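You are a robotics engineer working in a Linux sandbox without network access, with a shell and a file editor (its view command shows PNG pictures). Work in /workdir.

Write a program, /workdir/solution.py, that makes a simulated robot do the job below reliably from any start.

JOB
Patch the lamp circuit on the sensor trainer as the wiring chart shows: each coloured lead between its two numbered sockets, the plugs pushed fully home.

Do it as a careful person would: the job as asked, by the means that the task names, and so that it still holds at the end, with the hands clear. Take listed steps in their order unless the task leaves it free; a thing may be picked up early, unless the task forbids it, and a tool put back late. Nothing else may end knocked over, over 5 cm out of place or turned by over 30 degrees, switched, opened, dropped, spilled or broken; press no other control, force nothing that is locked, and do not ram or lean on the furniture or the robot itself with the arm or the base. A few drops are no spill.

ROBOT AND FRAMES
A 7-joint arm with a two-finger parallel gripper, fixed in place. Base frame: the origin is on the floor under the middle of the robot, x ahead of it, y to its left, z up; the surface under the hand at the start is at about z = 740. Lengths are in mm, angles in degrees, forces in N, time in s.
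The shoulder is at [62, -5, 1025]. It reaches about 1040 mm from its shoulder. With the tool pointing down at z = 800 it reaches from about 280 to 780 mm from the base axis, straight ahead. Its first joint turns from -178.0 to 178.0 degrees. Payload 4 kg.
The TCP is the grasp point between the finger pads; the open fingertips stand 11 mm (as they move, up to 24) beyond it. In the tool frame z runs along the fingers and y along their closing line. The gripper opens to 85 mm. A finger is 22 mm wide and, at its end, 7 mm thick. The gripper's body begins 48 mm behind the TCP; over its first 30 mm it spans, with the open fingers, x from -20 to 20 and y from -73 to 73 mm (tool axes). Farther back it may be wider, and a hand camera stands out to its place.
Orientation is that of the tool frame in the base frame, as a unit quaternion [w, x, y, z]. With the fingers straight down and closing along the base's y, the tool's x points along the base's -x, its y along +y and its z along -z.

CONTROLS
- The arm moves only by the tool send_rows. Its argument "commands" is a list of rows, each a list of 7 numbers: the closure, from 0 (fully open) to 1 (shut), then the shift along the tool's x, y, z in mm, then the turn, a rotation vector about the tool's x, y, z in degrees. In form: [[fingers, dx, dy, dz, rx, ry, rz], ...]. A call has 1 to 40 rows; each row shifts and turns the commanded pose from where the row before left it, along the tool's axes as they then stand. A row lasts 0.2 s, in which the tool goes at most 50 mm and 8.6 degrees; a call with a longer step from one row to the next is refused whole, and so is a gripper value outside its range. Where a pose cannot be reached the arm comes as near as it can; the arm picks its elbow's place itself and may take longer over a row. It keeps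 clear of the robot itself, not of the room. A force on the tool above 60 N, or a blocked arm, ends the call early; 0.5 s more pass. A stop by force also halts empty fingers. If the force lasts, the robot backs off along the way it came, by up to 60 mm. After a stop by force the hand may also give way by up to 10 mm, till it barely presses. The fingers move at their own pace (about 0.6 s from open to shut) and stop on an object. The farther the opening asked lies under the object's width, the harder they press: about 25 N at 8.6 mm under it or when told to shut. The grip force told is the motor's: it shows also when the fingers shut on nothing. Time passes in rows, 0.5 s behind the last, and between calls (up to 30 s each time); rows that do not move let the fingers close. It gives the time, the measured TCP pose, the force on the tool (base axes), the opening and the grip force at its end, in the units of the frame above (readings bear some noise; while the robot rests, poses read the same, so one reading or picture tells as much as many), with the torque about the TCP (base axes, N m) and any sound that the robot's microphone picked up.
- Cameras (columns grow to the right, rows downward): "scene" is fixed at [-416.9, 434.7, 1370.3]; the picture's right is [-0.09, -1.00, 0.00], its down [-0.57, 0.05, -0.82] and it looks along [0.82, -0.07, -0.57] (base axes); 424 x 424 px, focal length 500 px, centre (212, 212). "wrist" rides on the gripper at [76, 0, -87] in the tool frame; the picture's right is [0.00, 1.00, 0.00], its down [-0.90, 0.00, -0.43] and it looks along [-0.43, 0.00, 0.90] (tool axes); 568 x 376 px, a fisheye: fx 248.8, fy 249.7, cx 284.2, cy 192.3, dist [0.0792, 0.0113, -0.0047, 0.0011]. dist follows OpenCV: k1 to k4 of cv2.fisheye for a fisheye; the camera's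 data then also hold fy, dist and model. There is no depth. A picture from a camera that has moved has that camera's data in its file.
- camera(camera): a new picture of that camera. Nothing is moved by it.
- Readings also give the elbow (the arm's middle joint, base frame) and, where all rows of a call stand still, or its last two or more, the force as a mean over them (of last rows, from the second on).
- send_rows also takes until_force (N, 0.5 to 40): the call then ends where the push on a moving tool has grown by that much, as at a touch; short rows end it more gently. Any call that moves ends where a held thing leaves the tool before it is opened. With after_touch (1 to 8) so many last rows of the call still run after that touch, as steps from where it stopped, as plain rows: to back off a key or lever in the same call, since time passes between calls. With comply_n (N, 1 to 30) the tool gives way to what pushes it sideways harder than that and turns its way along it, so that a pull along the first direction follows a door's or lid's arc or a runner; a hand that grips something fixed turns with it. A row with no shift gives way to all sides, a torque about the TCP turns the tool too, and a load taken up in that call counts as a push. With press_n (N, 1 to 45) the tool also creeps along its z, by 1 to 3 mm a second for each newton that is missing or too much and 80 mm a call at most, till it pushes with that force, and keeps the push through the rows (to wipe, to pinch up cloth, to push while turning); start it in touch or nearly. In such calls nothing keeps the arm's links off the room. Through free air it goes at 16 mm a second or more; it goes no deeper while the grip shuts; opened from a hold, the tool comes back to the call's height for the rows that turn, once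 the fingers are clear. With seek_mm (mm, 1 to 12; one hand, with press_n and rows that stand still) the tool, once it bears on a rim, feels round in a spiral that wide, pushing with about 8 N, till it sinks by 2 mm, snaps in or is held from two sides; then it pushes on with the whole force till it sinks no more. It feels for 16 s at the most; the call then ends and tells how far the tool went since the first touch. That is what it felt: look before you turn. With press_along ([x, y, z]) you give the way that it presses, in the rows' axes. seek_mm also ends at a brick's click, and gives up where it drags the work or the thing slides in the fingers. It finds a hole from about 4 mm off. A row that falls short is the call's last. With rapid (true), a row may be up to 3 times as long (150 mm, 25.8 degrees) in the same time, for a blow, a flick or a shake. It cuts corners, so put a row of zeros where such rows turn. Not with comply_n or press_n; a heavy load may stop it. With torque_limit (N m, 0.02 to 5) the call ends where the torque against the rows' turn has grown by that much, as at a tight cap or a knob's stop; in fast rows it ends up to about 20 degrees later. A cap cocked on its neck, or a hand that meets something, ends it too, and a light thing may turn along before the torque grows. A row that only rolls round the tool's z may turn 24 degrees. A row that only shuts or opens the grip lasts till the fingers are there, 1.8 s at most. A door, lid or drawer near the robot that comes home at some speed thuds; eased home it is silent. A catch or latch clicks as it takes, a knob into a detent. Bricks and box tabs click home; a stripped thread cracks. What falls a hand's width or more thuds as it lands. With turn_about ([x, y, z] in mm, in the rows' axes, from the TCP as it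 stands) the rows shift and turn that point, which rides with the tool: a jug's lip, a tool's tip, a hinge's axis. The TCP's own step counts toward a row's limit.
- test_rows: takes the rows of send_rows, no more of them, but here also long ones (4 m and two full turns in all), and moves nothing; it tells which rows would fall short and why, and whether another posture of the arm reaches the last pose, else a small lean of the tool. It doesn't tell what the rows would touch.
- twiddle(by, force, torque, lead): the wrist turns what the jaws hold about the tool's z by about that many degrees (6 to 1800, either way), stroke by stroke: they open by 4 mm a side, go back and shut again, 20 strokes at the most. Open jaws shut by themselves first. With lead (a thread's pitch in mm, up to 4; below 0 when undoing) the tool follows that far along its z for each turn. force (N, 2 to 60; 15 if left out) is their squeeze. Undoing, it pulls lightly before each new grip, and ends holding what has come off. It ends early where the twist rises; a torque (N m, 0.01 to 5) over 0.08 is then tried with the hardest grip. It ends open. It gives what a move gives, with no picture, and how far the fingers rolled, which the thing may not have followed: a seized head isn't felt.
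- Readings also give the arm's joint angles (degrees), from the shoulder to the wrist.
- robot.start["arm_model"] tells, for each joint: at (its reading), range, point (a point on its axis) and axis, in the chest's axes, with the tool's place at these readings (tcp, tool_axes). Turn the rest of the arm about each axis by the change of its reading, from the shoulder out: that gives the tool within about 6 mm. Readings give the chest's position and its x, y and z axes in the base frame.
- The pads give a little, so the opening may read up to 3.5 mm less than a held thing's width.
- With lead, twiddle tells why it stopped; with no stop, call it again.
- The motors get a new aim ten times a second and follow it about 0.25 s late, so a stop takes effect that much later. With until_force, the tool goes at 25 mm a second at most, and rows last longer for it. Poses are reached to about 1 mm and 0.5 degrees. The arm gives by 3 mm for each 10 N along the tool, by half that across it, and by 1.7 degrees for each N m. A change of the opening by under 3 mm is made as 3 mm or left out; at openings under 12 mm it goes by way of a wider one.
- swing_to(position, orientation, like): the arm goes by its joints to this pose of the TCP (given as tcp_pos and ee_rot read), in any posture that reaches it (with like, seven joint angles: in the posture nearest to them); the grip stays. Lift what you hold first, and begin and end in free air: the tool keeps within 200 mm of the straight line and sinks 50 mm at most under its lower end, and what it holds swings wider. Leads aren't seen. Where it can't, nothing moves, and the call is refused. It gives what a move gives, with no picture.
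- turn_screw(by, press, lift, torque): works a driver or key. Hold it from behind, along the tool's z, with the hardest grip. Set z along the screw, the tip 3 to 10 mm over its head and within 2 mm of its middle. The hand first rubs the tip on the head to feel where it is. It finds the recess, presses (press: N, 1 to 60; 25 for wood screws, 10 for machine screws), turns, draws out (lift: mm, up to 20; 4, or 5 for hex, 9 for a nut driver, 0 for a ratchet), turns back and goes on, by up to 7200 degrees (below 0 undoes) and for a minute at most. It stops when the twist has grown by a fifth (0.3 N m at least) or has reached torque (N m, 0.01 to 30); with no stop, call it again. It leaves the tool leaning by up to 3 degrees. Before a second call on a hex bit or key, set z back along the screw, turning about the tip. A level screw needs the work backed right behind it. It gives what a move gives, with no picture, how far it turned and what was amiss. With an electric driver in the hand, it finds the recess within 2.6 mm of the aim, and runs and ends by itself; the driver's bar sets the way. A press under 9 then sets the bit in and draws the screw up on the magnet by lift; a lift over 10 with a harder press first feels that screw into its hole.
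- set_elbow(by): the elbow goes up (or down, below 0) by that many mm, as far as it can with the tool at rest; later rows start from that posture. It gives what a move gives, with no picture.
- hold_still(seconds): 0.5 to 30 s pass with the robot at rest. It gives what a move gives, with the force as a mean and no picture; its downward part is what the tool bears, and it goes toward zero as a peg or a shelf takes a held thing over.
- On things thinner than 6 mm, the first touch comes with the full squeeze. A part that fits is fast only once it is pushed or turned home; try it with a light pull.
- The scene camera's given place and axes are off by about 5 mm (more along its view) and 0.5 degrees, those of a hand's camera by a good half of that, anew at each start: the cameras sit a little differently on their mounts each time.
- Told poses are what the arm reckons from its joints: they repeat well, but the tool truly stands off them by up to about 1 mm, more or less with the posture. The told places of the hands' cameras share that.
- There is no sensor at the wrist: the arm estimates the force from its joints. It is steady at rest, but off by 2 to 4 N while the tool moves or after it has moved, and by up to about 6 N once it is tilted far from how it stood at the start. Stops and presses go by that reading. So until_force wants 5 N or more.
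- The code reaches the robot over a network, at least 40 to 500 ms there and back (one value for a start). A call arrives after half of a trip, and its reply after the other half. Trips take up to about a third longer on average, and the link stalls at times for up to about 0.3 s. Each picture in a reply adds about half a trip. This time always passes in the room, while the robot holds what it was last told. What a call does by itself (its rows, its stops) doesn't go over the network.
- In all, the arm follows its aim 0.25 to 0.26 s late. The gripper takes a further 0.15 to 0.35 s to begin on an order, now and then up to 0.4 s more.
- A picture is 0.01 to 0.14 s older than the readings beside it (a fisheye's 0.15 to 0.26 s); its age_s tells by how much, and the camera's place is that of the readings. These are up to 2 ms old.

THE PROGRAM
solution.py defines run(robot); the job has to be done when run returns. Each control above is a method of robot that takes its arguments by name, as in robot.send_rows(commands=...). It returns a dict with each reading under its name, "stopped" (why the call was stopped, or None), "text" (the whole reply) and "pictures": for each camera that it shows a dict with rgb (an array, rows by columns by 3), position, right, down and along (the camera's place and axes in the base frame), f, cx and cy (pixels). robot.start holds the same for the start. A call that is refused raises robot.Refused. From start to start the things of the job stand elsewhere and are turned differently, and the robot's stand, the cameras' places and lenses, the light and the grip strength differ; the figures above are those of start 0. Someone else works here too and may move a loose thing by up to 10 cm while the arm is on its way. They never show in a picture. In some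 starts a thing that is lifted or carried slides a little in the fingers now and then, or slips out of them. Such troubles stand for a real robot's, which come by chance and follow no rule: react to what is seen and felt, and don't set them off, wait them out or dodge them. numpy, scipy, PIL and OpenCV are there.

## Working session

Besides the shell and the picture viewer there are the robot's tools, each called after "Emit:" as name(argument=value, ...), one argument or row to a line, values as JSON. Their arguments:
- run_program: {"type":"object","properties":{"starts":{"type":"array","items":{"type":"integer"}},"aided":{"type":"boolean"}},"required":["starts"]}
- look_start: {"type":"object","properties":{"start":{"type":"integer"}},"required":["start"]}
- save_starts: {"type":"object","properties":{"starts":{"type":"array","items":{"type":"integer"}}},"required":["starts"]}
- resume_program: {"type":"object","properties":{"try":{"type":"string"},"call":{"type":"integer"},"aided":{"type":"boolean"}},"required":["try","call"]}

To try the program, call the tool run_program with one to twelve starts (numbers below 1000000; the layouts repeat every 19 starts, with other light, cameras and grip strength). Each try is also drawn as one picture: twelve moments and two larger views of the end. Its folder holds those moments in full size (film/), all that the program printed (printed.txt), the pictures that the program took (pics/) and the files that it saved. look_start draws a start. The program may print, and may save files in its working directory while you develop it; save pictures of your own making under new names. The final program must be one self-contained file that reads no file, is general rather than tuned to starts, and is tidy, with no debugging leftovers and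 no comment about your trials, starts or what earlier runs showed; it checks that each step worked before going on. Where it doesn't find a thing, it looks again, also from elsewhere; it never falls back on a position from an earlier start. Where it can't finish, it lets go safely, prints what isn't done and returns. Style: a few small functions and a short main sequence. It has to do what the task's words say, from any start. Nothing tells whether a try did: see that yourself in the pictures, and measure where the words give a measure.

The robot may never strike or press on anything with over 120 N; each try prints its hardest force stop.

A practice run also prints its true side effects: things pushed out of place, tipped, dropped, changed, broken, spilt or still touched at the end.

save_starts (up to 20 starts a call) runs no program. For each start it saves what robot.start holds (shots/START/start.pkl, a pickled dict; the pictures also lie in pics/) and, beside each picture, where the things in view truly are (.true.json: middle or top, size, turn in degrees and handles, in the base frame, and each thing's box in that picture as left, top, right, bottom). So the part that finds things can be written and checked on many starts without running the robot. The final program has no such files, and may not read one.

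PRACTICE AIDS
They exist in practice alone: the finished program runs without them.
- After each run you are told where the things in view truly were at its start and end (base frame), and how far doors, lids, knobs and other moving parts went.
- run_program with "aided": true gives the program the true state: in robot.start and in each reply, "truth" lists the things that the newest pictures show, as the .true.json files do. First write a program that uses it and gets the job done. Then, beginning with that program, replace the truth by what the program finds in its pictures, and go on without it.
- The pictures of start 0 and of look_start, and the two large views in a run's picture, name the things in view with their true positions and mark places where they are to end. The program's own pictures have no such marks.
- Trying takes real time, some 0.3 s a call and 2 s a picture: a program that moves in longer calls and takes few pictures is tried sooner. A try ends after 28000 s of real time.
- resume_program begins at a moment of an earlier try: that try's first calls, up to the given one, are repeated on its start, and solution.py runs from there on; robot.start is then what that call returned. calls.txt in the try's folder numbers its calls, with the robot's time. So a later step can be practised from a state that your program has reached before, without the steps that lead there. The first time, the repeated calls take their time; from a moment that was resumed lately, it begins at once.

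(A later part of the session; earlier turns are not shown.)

```bash
cd /workdir && cat > tr.py <<'E'
import sys,re
run=sys.argv[1]; t0=float(sys.argv[2]) if len(sys.argv)>2 else 0; t1=float(sys.argv[3]) if len(sys.argv)>3 else 1e9
verbose=len(sys.argv)>4
out=''
for l in open(f'/workdir/runs/{run}/trace.txt'):
    try: t=float(l[:6]); s=l[7:].strip()
    except: continue
    if not t0<=t<=t1 or not s: continue
    s=s.replace(', ',',')
    if verbose: print('%.0f'%t,s[:130]); continue
    w=s.split()[0]; res=s.split('->')[1].strip() if '->' in s else None
    if w=='survey': out+='\n%.0f:'%t
    elif w=='pic': out+=' #'+s.split()[1]
    elif w=='trainer': out+=' L'+s.split('loose')[1] if 'set()' not in s else ''
    elif w=='find_plugs': out+=' '+res
    elif w=='in_the_way': pass
    elif w=='choose_plug': out+=' ch'+re.sub(r'[a-z]+|\d\.\d\d\)','',res)
    elif w=='landing_spot': out+=' land'+res if res!='None' else ''
    elif w=='parking_place': out+=' park'+res
    elif w=='grip_site': out+=' site'+res
    elif w=='take' and res: out+=' took'+res
    elif w=='plug_in_hand': out+=' hand'+res
    elif w=='line_up' and not res: out+=' up'+s.split()[2]
    elif w=='feel_into' and res: out+=' IN' if 'True' in s else ' MISS'
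    elif w=='!!': out+=' !!'+s[3:70]
    elif w=='.': out+=' snap' if 'snap' in s else ' thud' if 'thud' in s else ' stop' if 'stopped' in s or 'touch' in s else ''
    elif w in('clear_spot',): out+=' spot'+res
    elif w in ('take','plug_in','next_lead','shut_on_plug','line_up','feel_into','push_home','begin','calibrate','spot_trainer','lay_aside','put_down') or res or w[0]=='{': pass
    else: out+=' '+w
print(out)
E
python3 tr.py 008_start75; python3 tr.py 008_start61; python3 tr.py 008_start57
```

```text
 #0 #1 #2
20: #3 [black(-153,-117,0° 0.68),black(-210,-114,-2° 0.66)] ch[(-210,-114,-2° ,1] park[-184.0,-200.0] #4 site[4,F(-210.8,-119.2,-4°),[]] took[[2.9,0.0,19.8],True] lay_far_end
84: #5 [blue(-49,-56,10° 0.80),blue(-107,-65,8° 0.77)] ch[(-107,-65,8° ,1] #6 site[4,F(-106.3,-71.0,10°),[]] took[[3.7,0.0,19.2],True] up1 #7 #8 hand[2.9,0.3,19.2] IN snap
128: #9 [blue(-56,-53,-28° 0.78)] ch[(-56,-53,-28° ,-1] #10 site[4,F(-56.6,-57.5,-28°),[]] took[[4.2,0.0,19.3],True] up3 #11 #12 hand[2.7,0.3,19.3] IN snap
172: #13 [black(-230,-203,168° 0.64),black(-146,-198,-22° 0.64)] ch[(-230,-203,168° ,-1] park[-48.0,-200.0] #14 site[4,F(-226.7,-200.1,-0°),[]] took[[2.3,0.0,20.5],True] lay_far_end
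244: #15 [black(-7,-198,-0° 0.75),black(-48,-207,53° 0.75)] ch[(-48,-207,53° ,1] #16 site[4,F(-44.2,-210.0,54°),[]] took[[4.1,0.0,20.3],True] up2 #17 #18 hand[3.4,0.4,20.3] IN snap
293: #19 [black(-68,-130,-110° 0.84)] ch[(-68,-130,-110° ,1] #20 site[4,F(-70.5,-127.7,-113°),[]] took[[4.7,0.0,19.5],True] up6 #21 #22 hand[-0.3,0.5,19.5] spot[0.0,-74.0]
342: #23 [black(-37,-79,-56° 0.86)] ch[(-37,-79,-56° ,-1] #24 site[4,F(-39.7,-82.0,-57°),[]] took[[2.9,0.0,19.6],True] up6 #25 #26 hand[-2.1,0.6,19.6] spot[-6.0,-80.0]
387: #27 [black(-56,-77,-46° 0.88)] ch[(-56,-77,-46° ,1] #28 site[4,F(-58.0,-80.1,-48°),[]] took[[3.9,0.0,19.5],True] up6 #29 #30 hand[-2.1,0.5,19.5] spot[-6.0,-80.0]
432: #31 [black(-66,-83,-52° 0.90)] ch[(-66,-83,-52° ,1] #32 site[4,F(-66.6,-86.1,-50°),[]] took[[3.2,0.0,19.8],True] up6 #33 #34 hand[-0.8,0.4,19.8] MISS spot[-6.0,-80.0]
506: #35 [black(-60,-76,-44° 0.91)] ch[(-60,-76,-44° ,1] #36 site[4,F(-61.2,-79.6,-46°),[]] took[[3.3,0.0,19.9],True] up6 #37 #38 hand[-2.4,0.4,19.9] spot[-12.0,-110.0]
553: #39 [black(-41,-94,-43° 0.85)] ch[(-41,-94,-43° ,-1] #40 site[4,F(-42.8,-97.1,-44°),[]] took[[4.2,0.0,19.3],True] up6 #41 #42 hand[-0.6,0.8,19.3] spot[-12.0,-110.0]
599: #43 [black(-47,-95,-40° 0.91)] ch[(-47,-95,-40° ,-1] #44 site[4,F(-48.5,-98.2,-40°),[]] took[[5.4,0.0,19.8],True] up6 #45 #46 hand[1.8,0.3,19.8] MISS spot[0.0,-74.0] thud
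674: #47 [black(-50,-93,-38° 0.90)] ch[(-50,-93,-38° ,-1] #48 site[4,F(-51.0,-95.7,-37°),[]] took[[3.7,0.0,19.1],True] up6 #49 #50 hand[-1.6,0.2,19.1] spot[-6.0,-80.0]
720: #51 [black(-6,-83,-26° 0.81)] ch[(-6,-83,-26° ,-1] #52 site[4,F(-8.1,-87.0,-27°),[]] took[[3.9,0.0,19.1],True] up6 #53 #54 hand[3.1,0.1,19.1] IN snap
759: #55 [red(32,-126,7° 0.93),red(93,-120,4° 0.78)] ch[(32,-126,7° ,1] #56 site[4,F(33.5,-129.5,6°),[]] took[[4.1,0.0,19.8],True] up4 #57 #58 hand[3.4,0.3,19.8] IN snap
804: #59 [red(83,-109,-60° 0.82)] ch[(83,-109,-60° ,-1] #60 site[4,F(79.1,-110.3,-60°),[]] took[[3.8,0.0,19.1],True] up8 #61 #62 hand[2.7,0.6,19.1] IN snap
846: #63 [green(141,-55,6° 0.73),green(201,-46,4° 0.70)] ch[(141,-55,6° ,1] #64 site[4,F(139.1,-59.5,10°),[]] took[[3.7,0.0,20.2],True] up5 #65 #66 hand[3.2,0.3,20.2] IN snap
892: #67 [green(132,-71,-56° 0.75)] ch[(132,-71,-56° ,-1] #68 site[4,F(126.7,-72.5,-52°),[]] Traceback
 #0 #1 #2
16: #3 [purple(-162,-83,20° 0.75),purple(-218,-104,18° 0.74)] ch[(-218,-104,18° ,1] park[-128.0,-192.0] #4 site[4,F(-217.0,-109.5,21°),[]] took[[4.1,0.0,19.1],True] lay_far_end
76: #5 [blue(9,-84,6° 0.84),blue(-51,-91,6° 0.72)] ch[(-51,-91,6° ,1] #6 site[4,F(-50.4,-95.4,8°),[]] took[[4.1,0.0,19.2],True] up1 #7 #8 hand[2.7,0.3,19.2] IN snap
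116: #9 [blue(-9,-79,-54° 0.82)] ch[(-9,-79,-54° ,-1] #10 site[4,F(-11.7,-82.8,-54°),[]] took[[3.9,0.0,19.3],True] up3 #11 #12 hand[1.7,0.5,19.3] IN snap
153: #13 [black(28,-173,10° 0.86),black(-31,-183,8° 0.78)] ch[(-31,-183,8° ,1] #14 site[4,F(-29.8,-186.3,10°),[]] took[[3.2,0.0,19.3],True] up2 #15 #16 hand[2.1,0.4,19.3] IN snap
194: #17 [black(20,-154,-84° 0.74)] ch[(20,-154,-84° ,1] #18 site[4,F(16.2,-153.9,-78°),[]] took[[4.8,0.0,19.8],True] up6 #19 #20 hand[1.9,0.4,19.8] IN snap
235: #21 [red(120,-137,16° 0.76),red(177,-129,24° 0.73)] ch[(120,-137,16° ,1] #22 site[4,F(120.5,-139.1,14°),[]] took[[3.9,0.0,19.9],True] up4 #23 #24 hand[2.6,0.3,19.9] IN snap
277: #25 [red(165,-88,-68° 0.83)] ch[(165,-88,-68° ,1] #26 site[38,F(128.3,-102.1,-65°),.] draw_cable stop !!draw_cable a move was stopped: stopped in row 1: the force on the t let_go
298: #27 [red(160,-84,-66° 0.84)] ch[(160,-84,-66° ,1] #28 site[42,F(120.2,-101.1,-60°),.] draw_cable stop
322: #29 [red(121,-98,-60° 0.81)] ch[(121,-98,-60° ,1] #30 site[42,F(83.8,-119.4,-53°),.] draw_cable stop !!draw_cable a move was stopped: stopped in row 1: the force on the t let_go
349: #31 [red(113,-94,-56° 0.82)] ch[(113,-94,-56° ,1] #32 site[46,F(74.8,-120.4,-46°),.] draw_cable stop
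373: #33 [red(75,-117,-51° 0.86)] ch[(75,-117,-51° ,1] #34 site[46,F(38.5,-145.8,-46°),.] draw_cable stop
396: #35 [green(77,-125,-51° 0.72),green(105,-180,-60° 0.72)] ch[(105,-180,-60° ,-1] park[152.0,-200.0] #36 site[4,F(101.2,-182.7,-62°),[]] took[[3.6,0.0,20.0],True] lay_far_end
450: #37 [red(97,-155,-70° 0.79)] ch[(97,-155,-70° ,-1] #38 site[4,F(92.6,-155.2,-67°),[]] stop took[[5.3,0.0,23.1],True] up8 #39 #40 hand[3.8,0.1,23.1] IN snap
489: #41 [green(114,-190,12° 0.70),green(197,-201,8° 0.69)] ch[(114,-190,12° ,1] #42 site[4,F(113.8,-190.5,11°),[]] took[[3.7,0.0,20.0],True] up5 #43 #44 hand[2.3,0.5,20.0] IN snap
532: #45 [green(159,-179,-90° 0.69)] ch[(159,-179,-90° ,-1] #46 site[4,F(153.6,-176.7,-86°),[]] took[[4.0,0.0,19.4],True] up9 #47 #48 hand[1.7,0.5,19.4] IN snap
574: #49 [purple(-97,-199,-18° 0.84),purple(-171,-189,-3° 0.72)] ch[(-171,-189,-3° ,1] land[181.5,-114.0] #50 site[4,F(-171.2,-191.7,-3°),[]] took[[3.5,0.0,19.3],True] lay_far_end up7 #51 #52 hand[1.8,0.3,19.3] IN snap
649: #53 [purple(181,-114,-54° 0.73)] ch[(181,-114,-54° ,-1] #54 site[4,F(177.0,-116.4,-54°),[]] took[[4.7,0.0,19.4],True] up10 #55 #56 hand[2.8,0.5,19.4] IN snap
685: #57
 #0 #1 #2
18: #3 [purple(-166,-112,20° 0.75),purple(-221,-136,20° 0.73)] ch[(-221,-136,20° ,1] park[-152.0,-200.0] #4 site[4,F(-219.9,-139.7,24°),[]] took[[4.1,0.0,19.4],True] lay_far_end
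80: #5 [blue(19,-74,14° 0.86),blue(76,-60,15° 0.72)] ch[(19,-74,14° ,1] #6 site[4,F(20.4,-78.8,14°),[]] took[[4.4,0.0,19.0],True] up1 #7 #8 hand[3.4,-0.9,19.0] IN
133: #9 L {1} push_again snap
153: #10 [black(-129,-159,36° 0.68),black(-119,-131,-128° 0.59)] ch[(-129,-159,36° ,1] park[0.0,-184.0] #11 site[4,F(-124.3,-161.1,32°),.] took[[3.3,0.0,20.1],False] lay_far_end
216: #12 [blue(13,-63,-40° 0.87)] ch[(13,-63,-40° ,-1] #13 site[4,F(9.7,-67.5,-40°),[]] took[[4.1,0.0,19.9],True] up3 #14 #15 hand[4.1,-0.7,19.9] IN snap
259: #16 [black(-44,-183,-0° 0.85),black(41,-180,-17° 0.78)] ch[(-44,-183,-0° ,1] #17 site[4,F(-43.8,-186.6,-1°),[]] took[[4.2,0.0,18.7],True] up2 #18 #19 hand[3.4,-0.6,18.7] IN snap
306: #20 [black(36,-164,-90° 0.78)] ch[(36,-164,-90° ,-1] #21 site[4,F(30.9,-163.6,-85°),[]] took[[4.0,0.0,19.9],True] up6 #22 #23 hand[4.5,-0.5,19.9] IN snap
348: #24 [red(105,-144,11° 0.74),red(157,-141,11° 0.71)] ch[(105,-144,11° ,1] #25 site[4,F(105.8,-147.2,10°),[]] took[[4.3,0.0,20.3],True] up4 #26 #27 hand[3.4,-0.3,20.3] IN snap
394: #28 [red(120,-124,-78° 0.77)] ch[(120,-124,-78° ,-1] #29 site[4,F(115.2,-124.8,-75°),[]] took[[3.6,0.0,19.6],True] up8 #30 #31 hand[4.7,-0.5,19.6] IN snap
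436: #32 [green(212,-123,-17° 0.74),green(272,-136,-19° 0.71)] ch[(212,-123,-17° ,1] #33 site[4,F(208.2,-128.0,-12°),[]] took[[3.4,0.0,19.2],True] up5 #34 #35 hand[2.8,-0.5,19.2] IN snap
485: #36 [green(155,-135,-82° 0.72)] ch[(155,-135,-82° ,-1] #37 site[4,F(150.0,-135.5,-78°),[]] took[[3.7,0.0,19.4],True] up9 #38 #39 hand[4.9,-0.4,19.4] IN snap
525: #40 [purple(-107,-236,-12° 0.78),purple(-182,-214,1° 0.69)] ch[(-182,-214,1° ,1] land[181.5,-114.0] #41 site[4,F(-182.4,-215.2,2°),[]] took[[2.8,0.0,19.2],True] lay_far_end up7 #42 #43 hand[1.7,-0.7,19.2] IN snap
606: #44 [purple(173,-114,-56° 0.71)] ch[(173,-114,-56° ,-1] #45 site[4,F(168.7,-116.4,-52°),[]] took[[4.5,0.0,19.6],True] up10 #46 #47 hand[4.9,-0.5,19.6] IN snap
646: #48
```

```bash
cd /workdir && for s in 58 62 63 65 69 70 71 73 74; do echo == $s; python3 tr.py 008_start$s | cut -c1-230; done
```

```text
== 58
 #0 #1 #2
19: #3 [black(-70,-92,-12° 0.74),black(-127,-78,-14° 0.65)] ch[(-127,-78,-14° ,1] park[-112.0,-200.0] #4 site[4,F(-130.1,-83.6,-11°),[]] took[[3.8,0.0,19.7],True] lay_far_end
85: #5 [blue(-4,-63,-1° 0.78),blue(55,-64,-0° 0.68)] ch[(-4,-63,-1° ,1] #6 site[4,F(-3.8,-67.1,-1°),[]] took[[3.6,0.0,19.3],True] up1 #7 #8 hand[2.0,0.4,19.3] IN snap
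135: #9 [blue(-4,-81,-56° 0.79)] ch[(-4,-81,-56° ,-1] #10 site[4,F(-7.9,-83.1,-54°),[]] took[[3.2,0.0,19.6],True] up3 #11 #12 hand[1.4,1.0,19.6] IN snap
182: #13 [black(-76,-203,-18° 0.76),black(-151,-195,-4° 0.61)] ch[(-151,-195,-4° ,1] land[-3.5,-114.0] #14 site[4,F(-152.8,-200.0,-0°),[]] took[[4.1,0.0,19.6],True] lay_far_end up2 #15 #16 hand[2.8,0.6,19.6] IN snap
259: #17 [black(-6,-112,-54° 0.80)] ch[(-6,-112,-54° ,-1] #18 site[4,F(-8.9,-114.0,-54°),[]] took[[4.1,0.0,19.6],True] up6 #19 #20 hand[1.5,0.7,19.6] IN snap
306: #21 [red(103,-124,16° 0.80),red(161,-109,14° 0.69)] ch[(103,-124,16° ,1] #22 site[4,F(103.5,-128.1,15°),[]] took[[3.4,0.0,19.9],True] up4 #23 #24 hand[2.5,0.7,19.9] IN snap
353: #25 [red(118,-102,-68° 0.79)] ch[(118,-102,-68° ,-1] #26 site[4,F(113.3,-104.3,-67°),[]] took[[4.5,0.0,19.8],True] up8 #27 #28 hand[2.4,0.9,19.8] IN snap
399: #29 [green(195,-69,-4° 0.67),green(251,-67,3° 0.65)] ch[(195,-69,-4° ,1] #30 site[4,F(191.4,-74.4,3°),[]] took[[3.0,0.0,19.0],True] up5 #31 #32 hand[1.9,0.7,19.0] IN snap
451: #33 [green(150,-93,-61° 0.66)] ch[(150,-93,-61° ,-1] #34 site[4,F(145.1,-96.4,-62°),[]] took[[3.7,0.0,19.8],True] up9 #35 #36 hand[1.9,0.5,19.8] IN snap
494: #37 [purple(-192,-86,-16° 0.74),purple(-251,-72,-13° 0.70)] ch[(-251,-72,-13° ,1] land[181.5,-114.0] #38 site[4,F(-251.8,-73.7,-13°),[]] took[[3.3,0.0,19.6],True] lay_far_end up7 #39 #40 hand[1.8,1.0,19.6] IN snap
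578: #41 [purple(183,-109,-52° 0.73)] ch[(183,-109,-52° ,-1] #42 site[4,F(178.2,-113.9,-54°),[]] took[[5.2,0.0,19.9],True] up10 #43 #44 hand[3.5,1.6,19.9] IN snap
633: #45
== 62
 #0 #1 #2
18: #3 [black(-143,-82,18° 0.70),black(-199,-101,23° 0.69)] ch[(-199,-101,23° ,1] park[-184.0,-200.0] #4 site[4,F(-195.4,-104.8,18°),[]] took[[3.6,0.0,20.3],True] lay_far_end
82: #5 [blue(-55,-115,36° 0.76),blue(-100,-150,36° 0.73)] ch[(-100,-150,36° ,1] #6 site[4,F(-98.3,-154.1,36°),[]] took[[4.9,0.0,19.7],True] up1 #7 #8 hand[3.8,-0.2,19.7] IN snap
126: #9 [blue(-64,-100,-48° 0.77)] ch[(-64,-100,-48° ,-1] #10 site[4,F(-65.2,-102.8,-48°),[]] took[[4.6,0.0,20.4],True] up3 #11 #12 hand[3.8,-0.2,20.4] IN snap
167: #13 [red(1,-121,0° 0.90),red(63,-119,0° 0.89)] ch[(1,-121,0° ,1] park[-40.0,-200.0] #14 site[4,F(1.9,-124.9,0°),[]] took[[4.2,0.0,19.1],True] lay_far_end
225: #15 [black(-144,-197,-18° 0.67),black(-229,-193,2° 0.61)] ch[(-229,-193,2° ,1] land[-3.5,-114.0] #16 site[4,F(-227.3,-199.7,-2°),[]] took[[3.8,0.0,19.9],True] lay_far_end up2 #17 #18 hand[2.3,-0.1,19.9] IN snap
302: #19 [black(-12,-112,-56° 0.85)] ch[(-12,-112,-56° ,-1] #20 site[4,F(-14.7,-113.4,-56°),[]] took[[3.8,0.0,19.0],True] up6 #21 #22 hand[3.6,-0.2,19.0] IN snap
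347: #23 [red(-2,-207,-20° 0.85),red(-83,-197,-2° 0.75)] ch[(-83,-197,-2° ,1] land[52.5,-132.0] #24 site[4,F(-83.3,-200.0,-2°),[]] took[[3.2,0.0,20.0],True] lay_far_end up4 #25 #26 hand[1.8,-0.1,20.0] IN snap
421: #27 [red(55,-126,-60° 0.85)] ch[(55,-126,-60° ,-1] #28 site[4,F(51.1,-129.0,-59°),[]] took[[3.9,0.0,20.5],True] up8 #29 #30 hand[3.7,-0.2,20.5] IN snap
467: #31 [green(115,-110,10° 0.70),green(170,-97,15° 0.70)] ch[(115,-110,10° ,1] #32 site[4,F(113.4,-113.7,14°),[]] took[[2.6,0.0,20.1],True] up5 #33 #34 hand[1.3,-0.2,20.1] IN snap
511: #35 [green(147,-90,-63° 0.70)] ch[(147,-90,-63° ,-1] #36 site[4,F(142.6,-91.9,-60°),[]] took[[4.0,0.0,20.2],True] up9 #37 #38 hand[3.7,-0.0,20.2] IN snap
553: #39 [purple(-255,-117,-28° 0.70),purple(-309,-90,-27° 0.68)] ch[(-309,-90,-27° ,1] land[181.5,-114.0] #40 site[4,F(-309.8,-91.4,-27°),[]] took[[3.2,0.0,20.4],True] lay_far_end up7 #41 #42 hand[1.8,0.1,20.4] IN snap
641: #43 [purple(183,-112,-58° 0.73)] ch[(183,-112,-58° ,-1] #44 site[4,F(178.2,-113.9,-54°),[]] took[[2.8,0.0,19.4],True] up10 #45 #46 hand[2.5,-0.0,19.4] IN snap
685: #47
== 63
 #0 #1 #2
17: #3 [black(-53,-141,-12° 0.78),black(-111,-128,-14° 0.67)] ch[(-111,-128,-14° ,1] park[352.0,-152.0] #4 site[4,F(-111.4,-131.5,-14°),[]] took[[3.4,0.0,19.6],True] lay_far_end
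91: #5 [purple(-242,-66,-8° 0.75),purple(-182,-74,-8° 0.72)] ch[(-242,-66,-8° ,1] park[400.0,-96.0] #6 site[4,F(-242.3,-71.9,-6°),[]] took[[3.4,0.0,19.8],True] lay_far_end
173: #7 [blue(9,-77,-14° 0.77),blue(66,-89,-9° 0.70)] ch[(9,-77,-14° ,1] #8 site[4,F(7.7,-82.0,-12°),[]] took[[3.3,0.0,18.9],True] up1 #9 #10 hand[1.7,0.8,18.9] IN snap
213: #11 [blue(3,-98,-62° 0.77)] ch[(3,-98,-62° ,-1] #12 site[4,F(-1.0,-100.1,-64°),[]] took[[4.7,0.0,19.4],True] up3 #13 #14 hand[2.6,0.8,19.4] IN snap
252: #15 #16 [black(310,-150,-4° 0.80),black(386,-160,-17° 0.66)] ch[(310,-150,-4° ,1] land[-3.5,-114.0] #17 site[4,F(309.7,-153.7,-2°),[]] took[[3.1,0.0,20.2],True] lay_far_end up2 #18 #19 hand[0.9,1.1,20.2] IN snap
326: #20 [black(-0,-113,-56° 0.79)] ch[(-0,-113,-56° ,-1] #21 site[4,F(-2.7,-115.1,-54°),[]] took[[3.4,0.0,19.1],True] up6 #22 #23 hand[0.9,0.8,19.1] IN snap
361: #24 [red(105,-129,8° 0.74),red(164,-123,6° 0.69)] ch[(105,-129,8° ,1] #25 site[4,F(105.3,-131.7,6°),[]] took[[3.6,0.0,19.3],True] up4 #26 #27 hand[1.8,0.7,19.3] IN snap
401: #28 [red(122,-114,-75° 0.81)] ch[(122,-114,-75° ,-1] #29 site[4,F(116.3,-114.6,-72°),[]] took[[3.7,0.0,19.9],True] up8 #30 #31 hand[1.2,0.5,19.9] IN snap
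436: #32 [green(207,-83,-6° 0.71),green(267,-91,-6° 0.68)] ch[(207,-83,-6° ,1] #33 site[4,F(205.6,-86.8,-8°),[]] took[[4.1,0.0,20.3],True] up5 #34 #35 hand[2.4,0.5,20.3] IN snap
478: #36 [green(154,-108,-68° 0.69)] ch[(154,-108,-68° ,-1] #37 site[4,F(149.2,-110.3,-70°),[]] took[[4.5,0.0,19.4],True] up9 #38 #39 hand[2.5,0.7,19.4] IN snap
513: #40 [purple(353,-84,134° 0.63),purple(436,-104,-49° 0.60)] ch[(353,-84,134° ,-1] park[96.0,-200.0] #41 site[4,F(354.0,-79.8,-28°),[]] took[[4.2,0.0,20.0],True] lay_far_end stop
583: #42 [purple(110,-204,46° 0.87),purple(138,-201,-2° 0.70)] ch[(110,-204,46° ,1] #43 site[4,F(110.6,-203.1,46°),[]] took[[3.3,0.0,19.2],True] up7 #44 #45 hand[2.0,0.7,19.2] IN snap
621: #46 [purple(117,-128,-113° 0.90)] ch[(117,-128,-113° ,1] #47 site[4,F(113.0,-126.7,-115°),[-22,-20]] took[[4.2,0.0,19.5],False] spot[216.0,-110.0]
654: #48 [purple(193,-91,-30° 0.75)] ch[(193,-91,-30° ,-1] #49 site[4,F(190.5,-95.1,-30°),[]] took[[3.6,0.0,19.7],True] up10 #50 #51 hand[1.1,0.6,19.7] IN snap
689: #52
== 65
 #0 #1 #2
17: #3 [black(-48,-119,2° 0.81),black(-107,-122,1° 0.68)] ch[(-107,-122,1° ,1] park[-72.0,-200.0] #4 site[4,F(-107.3,-126.3,4°),[]] took[[3.0,0.0,19.5],True] lay_far_end
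76: #5 [purple(-160,-151,-2° 0.71),purple(-219,-151,-1° 0.71)] ch[(-219,-151,-1° ,1] park[384.0,-88.0] #6 site[4,F(-219.5,-153.6,-0°),[]] took[[2.7,0.0,20.5],True] lay_far_end
156: #7 [blue(18,-156,24° 0.80),blue(72,-129,26° 0.73)] ch[(18,-156,24° ,1] #8 site[4,F(19.2,-159.1,24°),[]] took[[3.7,0.0,19.8],True] up1 #9 #10 hand[2.9,1.1,19.8] IN snap
199: #11 [blue(11,-117,-72° 0.75)] ch[(11,-117,-72° ,-1] #12 site[4,F(6.3,-119.2,-76°),[]] took[[3.2,0.0,19.6],True] up3 #13 #14 hand[1.4,1.0,19.6] IN snap
239: #15 [black(-39,-208,-17° 0.80),black(-115,-194,1° 0.64)] ch[(-115,-194,1° ,1] #16 site[4,F(-112.6,-199.4,-1°),[]] took[[3.9,0.0,19.4],True] up2 #17 #18 hand[2.3,1.1,19.4] IN snap
280: #19 [black(-25,-190,-92° 0.73)] ch[(-25,-190,-92° ,-1] #20 site[4,F(-28.9,-189.3,-90°),[]] took[[5.8,0.0,19.4],True] up6 #21 #22 hand[0.5,1.4,19.4] spot[36.0,-98.0]
330: #23 [black(25,-75,-34° 0.87)] ch[(25,-75,-34° ,-1] #24 site[4,F(22.8,-79.4,-35°),[]] took[[3.4,0.0,19.4],True] up6 #25 #26 hand[1.8,1.2,19.4] IN snap
366: #27 [red(109,-55,-3° 0.75),red(167,-56,-0° 0.73)] ch[(109,-55,-3° ,1] #28 site[4,F(107.7,-60.1,-0°),[]] took[[4.5,0.0,19.9],True] up4 #29 #30 hand[2.2,1.3,19.9] IN snap
409: #31 [red(107,-75,-56° 0.78)] ch[(107,-75,-56° ,-1] #32 site[4,F(103.1,-77.3,-52°),[]] took[[4.3,0.0,20.1],True] up8 #33 #34 hand[1.9,1.1,20.1] IN snap
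446: #35 [green(213,-157,-11° 0.64),green(272,-169,-11° 0.62)] ch[(213,-157,-11° ,1] #36 site[4,F(213.1,-161.1,-12°),[]] took[[3.3,0.0,19.1],True] up5 #37 #38 hand[2.1,1.1,19.1] IN snap
491: #39 [green(156,-153,-91° 0.68)] ch[(156,-153,-91° ,-1] #40 site[4,F(151.2,-151.5,-88°),[]] took[[4.0,0.0,19.4],True] up9 #41 #42 hand[0.3,1.6,19.4] IN snap
531: #43 [purple(342,-84,0° 0.70),purple(421,-94,-16° 0.65)] ch[(342,-84,0° ,1] #44 site[4,F(342.1,-88.8,-0°),[]] took[[3.9,0.0,19.4],True] up7 #45 #46 hand[2.8,1.2,19.4] IN snap
578: #47 [purple(236,-124,-78° 0.76)] ch[(236,-124,-78° ,-1] #48 site[4,F(231.7,-125.9,-75°),[]] took[[3.5,0.0,19.9],True] up10 #49 #50 hand[1.8,1.3,19.9] IN snap
619: #51
== 69
 #0 #1 #2
16: #3 [black(-126,-93,7° 0.70),black(-186,-96,8° 0.67)] ch[(-186,-96,8° ,1] park[328.0,-104.0] #4 site[4,F(-183.4,-101.7,4°),[]] took[[3.6,0.0,19.5],True] lay_far_end
93: #5 [purple(-181,-92,54° 0.74),purple(-235,-187,84° 0.70)] ch[(-235,-187,84° ,1] park[-112.0,-200.0] #6 site[4,F(-230.7,-187.8,78°),[]] took[[6.4,0.0,20.6],True] lay_far_end
154: #7 [blue(30,-105,10° 0.80),blue(-30,-107,10° 0.80)] ch[(-30,-107,10° ,1] #8 site[4,F(-29.3,-110.8,8°),[]] took[[2.9,0.0,21.0],True] up1 #9 #10 hand[1.0,-1.1,21.0] IN snap
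195: #11 [blue(33,-73,-56° 0.79)] ch[(33,-73,-56° ,1] #12 site[-12,F(41.9,-67.0,-56°),[]] stop took[[-12.3,0.0,23.4],False] spot[-48.0,-74.0] stop
228: #13 [blue(-42,-76,-20° 0.77)] ch[(-42,-76,-20° ,1] #14 site[4,F(-43.9,-80.7,-20°),[]] took[[5.0,0.0,19.7],True] up3 #15 #16 hand[3.9,-1.1,19.7] IN snap
265: #17 [red(12,-92,-102° 0.92),red(38,-129,-83° 0.89)] ch[(12,-92,-102° ,1] park[16.0,-184.0] #18 site[4,F(7.9,-91.2,-101°),[]] took[[4.7,0.0,19.9],True] lay_far_end
322: #19 #20 [black(284,-100,-1° 0.92),black(368,-104,-18° 0.75)] ch[(284,-100,-1° ,1] land[-3.5,-114.0] #21 site[4,F(284.5,-104.8,-1°),[]] took[[3.9,0.0,19.9],True] lay_far_end up2 #22 #23 hand[0.1,-1.6,19.9] IN snap
407: #24 [black(-1,-112,-56° 0.84)] ch[(-1,-112,-56° ,-1] #25 site[4,F(-4.0,-114.8,-54°),[]] took[[4.3,0.0,19.4],True] up6 #26 #27 hand[3.2,-1.0,19.4] IN snap
446: #28 [red(-26,-185,-2° 0.88),red(50,-190,-16° 0.83)] ch[(-26,-185,-2° ,1] #29 site[4,F(-25.6,-187.3,-2°),[]] took[[3.6,0.0,19.1],True] up4 #30 #31 hand[1.3,-1.1,19.1] IN snap
488: #32 [red(64,-177,-87° 0.81)] ch[(64,-177,-87° ,-1] #33 site[4,F(59.3,-176.3,-84°),[]] took[[3.7,0.0,19.4],True] up8 #34 #35 hand[2.5,-1.0,19.4] IN snap
528: #36 [green(171,-63,7° 0.73),green(231,-57,5° 0.69)] ch[(171,-63,7° ,1] #37 site[4,F(171.1,-67.9,6°),[]] took[[3.1,0.0,19.4],True] up5 #38 #39 hand[-0.6,-1.4,19.4] IN snap
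569: #40 [green(144,-83,-56° 0.71)] ch[(144,-83,-56° ,-1] #41 site[4,F(140.2,-86.1,-57°),[]] took[[3.7,0.0,20.2],True] up9 #42 #43 hand[2.8,-1.2,20.2] IN snap
608: #44 [purple(-75,-208,-17° 0.89),purple(-152,-195,-3° 0.67)] ch[(-152,-195,-3° ,1] land[181.5,-114.0] #45 site[4,F(-151.2,-202.1,0°),[]] took[[3.2,0.0,19.3],True] lay_far_end up7 #46 #47 hand[1.0,-1.1,19.3] IN snap
682: #48 [purple(181,-111,-58° 0.74)] ch[(181,-111,-58° ,-1] #49 site[4,F(176.3,-112.8,-52°),[]] took[[4.5,0.0,20.1],True] up10 #50 #51 hand[4.1,-1.2,20.1] IN snap
721: #52
== 70
 #0 #1 #2
17: #3 [black(-165,-76,6° 0.68),black(-227,-79,10° 0.68)] ch[(-227,-79,10° ,1] park[-232.0,-184.0] #4 site[4,F(-223.9,-83.4,5°),[]] took[[3.8,0.0,20.0],True] lay_far_end
75: #5 [blue(-53,-82,-46° 0.78),blue(-111,-49,-46° 0.69)] ch[(-111,-49,-46° ,1] #6 site[4,F(-115.6,-52.5,-42°),[]] took[[3.2,0.0,19.2],True] up1 #7 #8 hand[2.5,1.0,19.2] IN snap
113: #9 [blue(-53,-82,-42° 0.77)] ch[(-53,-82,-42° ,-1] #10 site[4,F(-55.6,-86.1,-42°),[]] took[[3.8,0.0,19.3],True] up3 #11 #12 hand[2.6,0.7,19.3] IN snap
149: #13 [black(-204,-199,156° 0.65),black(-275,-181,4° 0.63)] ch[(-204,-199,156° ,1] land[-27.5,-126.0] #14 site[4,F(-200.2,-193.2,-14°),[]] took[[4.1,0.0,19.7],True] lay_far_end up2 #15 #16 hand[1.1,0.8,19.7] IN snap
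225: #17 [black(-85,-116,-28° 0.78)] ch[(-85,-116,-28° ,-1] #18 site[62,F(-111.7,-170.1,-32°),.] draw_cable stop !!draw_cable the fingers shut on 0.0 mm,not on one cable let_go
246: #19 [black(-74,-111,-97° 0.59)] ch[(-74,-111,-97° ,1] #20 site[2,F(-76.3,-111.0,-99°),[-22,-20,-18,-16]] took[[2.0,0.0,19.7],False] spot[-12.0,-110.0]
279: #21 [black(-31,-106,-30° 0.85)] ch[(-31,-106,-30° ,-1] #22 site[4,F(-32.6,-110.0,-30°),[]] took[[4.1,0.0,19.3],True] up6 #23 #24 hand[1.9,0.8,19.3] IN snap
317: #25 [red(35,-112,30° 0.92),red(88,-82,30° 0.82)] ch[(35,-112,30° ,1] #26 site[4,F(37.3,-115.2,31°),[]] took[[3.4,0.0,19.2],True] up4 #27 #28 hand[2.9,0.8,19.2] IN snap
356: #29 [red(73,-76,-41° 0.85)] ch[(73,-76,-41° ,-1] #30 site[4,F(69.4,-78.9,-40°),[]] took[[5.0,0.0,19.6],True] up8 #31 #32 hand[3.5,0.6,19.6] IN snap
393: #33 [green(135,-161,24° 0.66),green(190,-138,24° 0.64)] ch[(135,-161,24° ,1] #34 site[4,F(136.9,-165.5,22°),[]] took[[3.1,0.0,19.4],True] up5 #35 #36 hand[1.9,0.5,19.4] IN snap
436: #37 [green(155,-125,-78° 0.68)] ch[(155,-125,-78° ,-1] #38 site[4,F(150.3,-124.8,-76°),[]] took[[4.6,0.0,19.8],True] up9 #39 #40 hand[3.4,0.7,19.8] IN snap
484: #41 #42 #43 [purple(-276,4,12° 0.93),purple(-216,16,10° 0.89)] ch[(-276,4,12° ,1] land[181.5,-114.0] #44 site[4,F(-273.8,-0.4,12°),[]] took[[4.4,0.0,20.5],True] lay_far_end up7 #45 #46 hand[3.5,0.3,20.5] IN snap
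575: #47 [purple(176,-114,-57° 0.74)] ch[(176,-114,-57° ,-1] #48 site[4,F(171.3,-115.6,-52°),[]] took[[3.8,0.0,20.3],True] up10 #49 #50 hand[3.1,0.4,20.3] IN snap
614: #51
== 71
 #0 #1 #2
18: #3 [black(-90,-89,19° 0.75),black(-143,-99,19° 0.74)] ch[(-143,-99,19° ,1] park[256.0,-104.0] #4 site[4,F(-139.4,-103.2,16°),[]] took[[3.2,0.0,19.8],True] lay_far_end
95: #5 [blue(15,-52,-1° 0.83),blue(-45,-50,-1° 0.82)] ch[(-45,-50,-1° ,1] #6 site[4,F(-43.6,-55.5,-2°),[]] took[[4.9,0.0,20.2],True] up1 #7 #8 hand[3.8,1.0,20.2] IN snap
138: #9 [blue(1,-52,-41° 0.74)] ch[(1,-52,-41° ,1] #10 site[4,F(-1.6,-56.7,-41°),[]] took[[4.9,0.0,19.2],True] up3 #11 #12 hand[3.7,1.0,19.2] IN snap
183: #13 [red(52,-127,-25° 0.85),red(-118,-122,33° 0.76)] ch[(52,-127,-25° ,-1] park[376.0,-176.0] #14 site[4,F(50.0,-131.3,-24°),[]] took[[3.8,0.0,19.6],True] lay_far_end
252: #15 [black(213,-100,-3° 0.70),black(296,-111,-24° 0.66)] ch[(213,-100,-3° ,1] land[-3.5,-114.0] #16 site[4,F(214.1,-105.1,-2°),[]] took[[4.0,0.0,19.8],True] lay_far_end up2 #17 #18 hand[2.2,1.3,19.8] IN snap
327: #19 [black(-1,-116,-59° 0.79)] ch[(-1,-116,-59° ,-1] #20 site[4,F(-5.3,-118.4,-56°),[]] took[[4.8,0.0,19.7],True] up6 #21 #22 hand[2.8,1.2,19.7] IN snap
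368: #23 [green(102,-69,2° 0.78),green(162,-67,0° 0.74)] ch[(102,-69,2° ,1] park[208.0,-176.0] #24 site[4,F(102.4,-74.8,3°),[]] took[[3.8,0.0,20.1],True] lay_far_end
429: #25 [red(421,-169,-8° 0.61),red(339,-187,-148° 0.61)] ch[(421,-169,-8° ,-1] park[336.0,-104.0] #26 site[4,F(418.2,-175.3,0°),[]] took[[3.2,0.0,19.3],True] lay_far_end
493: #27 [red(296,-113,18° 0.66),red(376,-100,2° 0.65)] ch[(296,-113,18° ,1] #28 site[4,F(297.8,-116.1,17°),[]] took[[3.7,0.0,19.1],True] up4 #29 #30 hand[2.7,1.0,19.1] IN snap
548: #31 [red(133,-127,-81° 0.77)] ch[(133,-127,-81° ,-1] #32 site[4,F(128.9,-127.5,-78°),[]] took[[4.2,0.0,19.4],True] up8 #33 #34 hand[1.6,0.9,19.4] IN snap
590: #35 [green(242,-179,-14° 0.70),green(150,-174,16° 0.69)] ch[(150,-174,16° ,1] #36 site[4,F(150.6,-175.5,13°),[]] took[[3.8,0.0,20.0],True] up5 #37 #38 hand[1.9,1.1,20.0] IN snap
637: #39 [green(159,-157,-92° 0.75)] ch[(159,-157,-92° ,-1] #40 site[4,F(154.5,-156.8,-88°),[]] took[[2.9,0.0,19.6],True] up9 #41 #42 hand[1.0,1.2,19.6] IN snap
682: #43 [purple(-200,-102,-24° 0.72),purple(-256,-79,-22° 0.72)] ch[(-256,-79,-22° ,1] land[181.5,-114.0] #44 site[4,F(-256.3,-80.7,-24°),[]] took[[2.8,0.0,19.2],True] lay_far_end up7 #45 #46 hand[1.9,1.4,19.2] IN snap
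764: #47 [purple(174,-115,-54° 0.73)] ch[(174,-115,-54° ,-1] #48 site[4,F(169.7,-118.7,-54°),[]] took[[3.4,0.0,19.7],True] up10 #49 #50 hand[2.5,1.1,19.7] IN snap
807: #51
== 73
 #0 #1 #2
18: #3 [black(-88,-129,-1° 0.70),black(-149,-130,6° 0.67)] ch[(-149,-130,6° ,1] park[-96.0,-200.0] #4 site[4,F(-146.7,-135.2,2°),[]] took[[3.8,0.0,19.8],True] lay_far_end
81: #5 [blue(25,-82,29° 0.77),blue(-27,-111,28° 0.73)] ch[(-27,-111,28° ,1] #6 site[4,F(-25.0,-115.8,30°),[]] took[[3.4,0.0,20.2],True] up1 #7 #8 hand[2.6,-0.5,20.2] IN snap
126: #9 [blue(-17,-85,-51° 0.83)] ch[(-17,-85,-51° ,-1] #10 site[4,F(-19.8,-86.9,-52°),[]] took[[3.1,0.0,19.7],True] up3 #11 #12 hand[2.7,-0.6,19.7] IN snap
170: #13 [black(-62,-205,-20° 0.83),black(-138,-197,-4° 0.64)] ch[(-138,-197,-4° ,1] land[-3.5,-114.0] #14 site[4,F(-139.5,-200.8,-1°),[]] took[[3.2,0.0,19.7],True] lay_far_end up2 #15 #16 hand[2.0,-0.9,19.7] IN snap
244: #17 [black(-5,-114,-58° 0.81)] ch[(-5,-114,-58° ,-1] #18 site[4,F(-8.8,-115.4,-54°),[]] took[[4.7,0.0,19.5],True] up6 #19 #20 hand[4.2,-0.4,19.5] IN snap
286: #21 [red(70,-134,7° 0.76),red(129,-128,8° 0.69)] ch[(70,-134,7° ,1] #22 site[4,F(70.1,-136.4,7°),[]] took[[3.9,0.0,19.4],True] up4 #23 #24 hand[2.6,-0.8,19.4] IN snap
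331: #25 [red(114,-115,-72° 0.76)] ch[(114,-115,-72° ,-1] #26 site[4,F(108.8,-115.5,-70°),[]] took[[4.8,0.0,20.4],True] up8 #27 #28 hand[4.9,-0.5,20.4] IN snap
374: #29 [green(194,-69,0° 0.69),green(251,-64,7° 0.69)] ch[(194,-69,0° ,1] #30 site[4,F(190.0,-73.3,6°),[]] took[[3.4,0.0,20.5],True] up5 #31 #32 hand[1.9,-0.6,20.5] IN snap
421: #33 [green(148,-93,-64° 0.73)] ch[(148,-93,-64° ,-1] #34 site[4,F(143.1,-94.1,-62°),[]] took[[3.8,0.0,19.6],True] up9 #35 #36 hand[3.6,-0.4,19.6] IN snap
461: #37 [purple(-202,-165,10° 0.71),purple(-254,-178,20° 0.70)] ch[(-254,-178,20° ,1] land[181.5,-114.0] #38 site[4,F(-250.3,-182.1,12°),[]] took[[3.1,0.0,19.6],True] lay_far_end up7 #39 #40 hand[2.3,-0.6,19.6] IN snap
543: #41 [purple(181,-111,-52° 0.74)] ch[(181,-111,-52° ,-1] #42 site[4,F(176.4,-114.0,-52°),[]] took[[4.6,0.0,19.4],True] up10 #43 #44 hand[4.1,-0.8,19.4] IN snap
585: #45
== 74
 #0 #1 #2
17: #3 [black(-175,-70,-25° 0.67),black(-228,-41,-27° 0.63)] ch[(-228,-41,-27° ,1] park[-232.0,-168.0] #4 site[4,F(-227.8,-46.3,-30°),[-24,-22]] took[[4.2,0.0,19.2],False] lay_far_end
77: #5 [blue(-13,-92,-24° 0.80),blue(-67,-68,-26° 0.70)] ch[(-67,-68,-26° ,1] #6 site[4,F(-69.0,-71.8,-24°),[]] took[[4.6,0.0,19.3],True] up1 #7 #8 hand[3.7,-1.1,19.3] IN snap
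120: #9 [blue(-18,-87,-54° 0.81)] ch[(-18,-87,-54° ,-1] #10 site[4,F(-20.5,-89.7,-54°),[]] took[[3.3,0.0,19.7],True] up3 #11 #12 hand[3.2,-0.3,19.7] IN snap
163: #13 [black(-197,-173,-24° 0.62),black(-278,-162,2° 0.61)] ch[(-278,-162,2° ,1] land[-33.5,-96.0] #14 site[4,F(-275.8,-167.7,-1°),[]] took[[3.0,0.0,19.7],True] lay_far_end up2 #15 #16 hand[2.2,-0.6,19.7] IN snap
236: #17 [black(-36,-94,-38° 0.89)] ch[(-36,-94,-38° ,-1] #18 site[4,F(-37.4,-97.3,-38°),[]] took[[3.7,0.0,19.7],True] up6 #19 #20 hand[2.8,-0.8,19.7] IN snap
277: #21 [red(36,-88,-26° 0.90),red(90,-115,-26° 0.75)] ch[(36,-88,-26° ,1] #22 site[4,F(34.7,-92.7,-26°),[]] took[[3.3,0.0,19.3],True] up4 #23 #24 hand[2.6,-0.8,19.3] IN snap
328: #25 [red(87,-109,-60° 0.82)] ch[(87,-109,-60° ,-1] #26 site[4,F(83.4,-111.4,-59°),[]] took[[4.2,0.0,20.3],True] up8 #27 #28 hand[4.2,-0.6,20.3] IN snap
370: #29 [green(135,-105,-18° 0.72),green(190,-118,-12° 0.70)] ch[(135,-105,-18° ,1] #30 site[4,F(131.4,-109.9,-13°),[]] took[[2.7,0.0,19.6],True] up5 #31 #32 hand[2.2,-0.5,19.6] IN snap
414: #33 [green(155,-112,-74° 0.68)] ch[(155,-112,-74° ,-1] #34 site[4,F(147.9,-113.8,-70°),[]] took[[4.6,0.0,19.0],True] up9 #35 #36 hand[4.8,-0.7,19.0] IN snap
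454: #37 [purple(-292,43,-145° 0.67),purple(-246,79,26° 0.64)] ch[(-292,43,-145° ,-1] park[80.0,-200.0] #38 site[4,F(-295.2,46.5,21°),[]] took[[3.8,0.0,19.3],True] lay_far_end
537: #39 [purple(82,-204,58° 0.78),purple(121,-198,2° 0.73)] ch[(82,-204,58° ,1] land[181.5,-114.0] #40 site[4,F(83.7,-206.1,58°),[]] took[[4.1,0.0,19.5],True] lay_far_end up7 #41 #42 hand[1.7,-0.7,19.5] IN snap
607: #43 [purple(160,-115,-74° 0.86)] ch[(160,-115,-74° ,1] #44 site[4,F(155.2,-116.6,-75°),[]] took[[4.5,0.0,19.7],True] up10 #45 #46 hand[4.1,-0.9,19.7] MISS spot[216.0,-110.0]
675: #47 [purple(216,-124,-49° 0.78)] ch[(216,-124,-49° ,-1] #48 site[4,F(210.5,-127.1,-44°),[]] took[[4.8,0.0,19.7],True] up10 #49 #50 hand[2.4,-0.4,19.7] IN
721: #51
```

```bash
cd /workdir && python3 t_o.py 3 1.4 8.75:5 8.75:13 8.75:15 8.75:19 8.75:23 8.75:51 && cat t_log.py t_o.py
```

```text
import pickle,sys,numpy as np,cv2
from PIL import Image
def load(run): return pickle.load(open(f'/workdir/runs/{run}/log.pkl','rb'))
def sheet(ims,cols,out,scale=1):
    ims=[cv2.resize(i,None,fx=scale,fy=scale,interpolation=cv2.INTER_CUBIC) for i in ims]
    h=max(i.shape[0] for i in ims); w=max(i.shape[1] for i in ims)
    rows=(len(ims)+cols-1)//cols; S=np.zeros((rows*h,cols*w,3),np.uint8)
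    for k,i in enumerate(ims): S[k//cols*h:k//cols*h+i.shape[0],k%cols*w:k%cols*w+i.shape[1]]=i
    Image.fromarray(S).save(out)
def lab(im,t):
    im=np.ascontiguousarray(im).copy(); cv2.putText(im,t,(4,14),cv2.FONT_HERSHEY_SIMPLEX,.5,(0,0,0),3); cv2.putText(im,t,(4,14),cv2.FONT_HERSHEY_SIMPLEX,.5,(255,255,0),1); return im
if __name__=='__main__':
    L=load(sys.argv[1])
    if len(sys.argv)==2: print([(i,e['kind']) for i,e in enumerate(L)])
    else: sheet([lab(L[int(i)]['pic']['rgb'],f"{i} {L[int(i)]['kind']}") for i in sys.argv[4:]],int(sys.argv[2]),'v/s.png',float(sys.argv[3]))
from t_f import *
ims=[]
for a in sys.argv[3:]:
    r,i=a.split(':'); L=load(r if '_' in r else '00%s_start%s'%tuple(r.split('.'))); e=L[int(i)]
    v=View(e['pic'],e['mount']); tr=level(*e['tr']); tr=locate_trainer(v,tr) or tr
    S=float(sys.argv[2]); xs,ys=np.arange(-340,440,S),np.arange(40,-310,-S)
    im=v.plan(v.rgb,tr,xs,ys,-58).copy()
    for u in range(-300,440,50): im[-(8 if u%100==0 else 4):,int((u-xs[0])/S)]=255
    for n in range(-300,40,50): im[int((ys[0]-n)/S),:(8 if n%100==0 else 4)]=255
    ims.append(lab(im,a))
sheet(ims,int(sys.argv[1]),'v/s.png')
```

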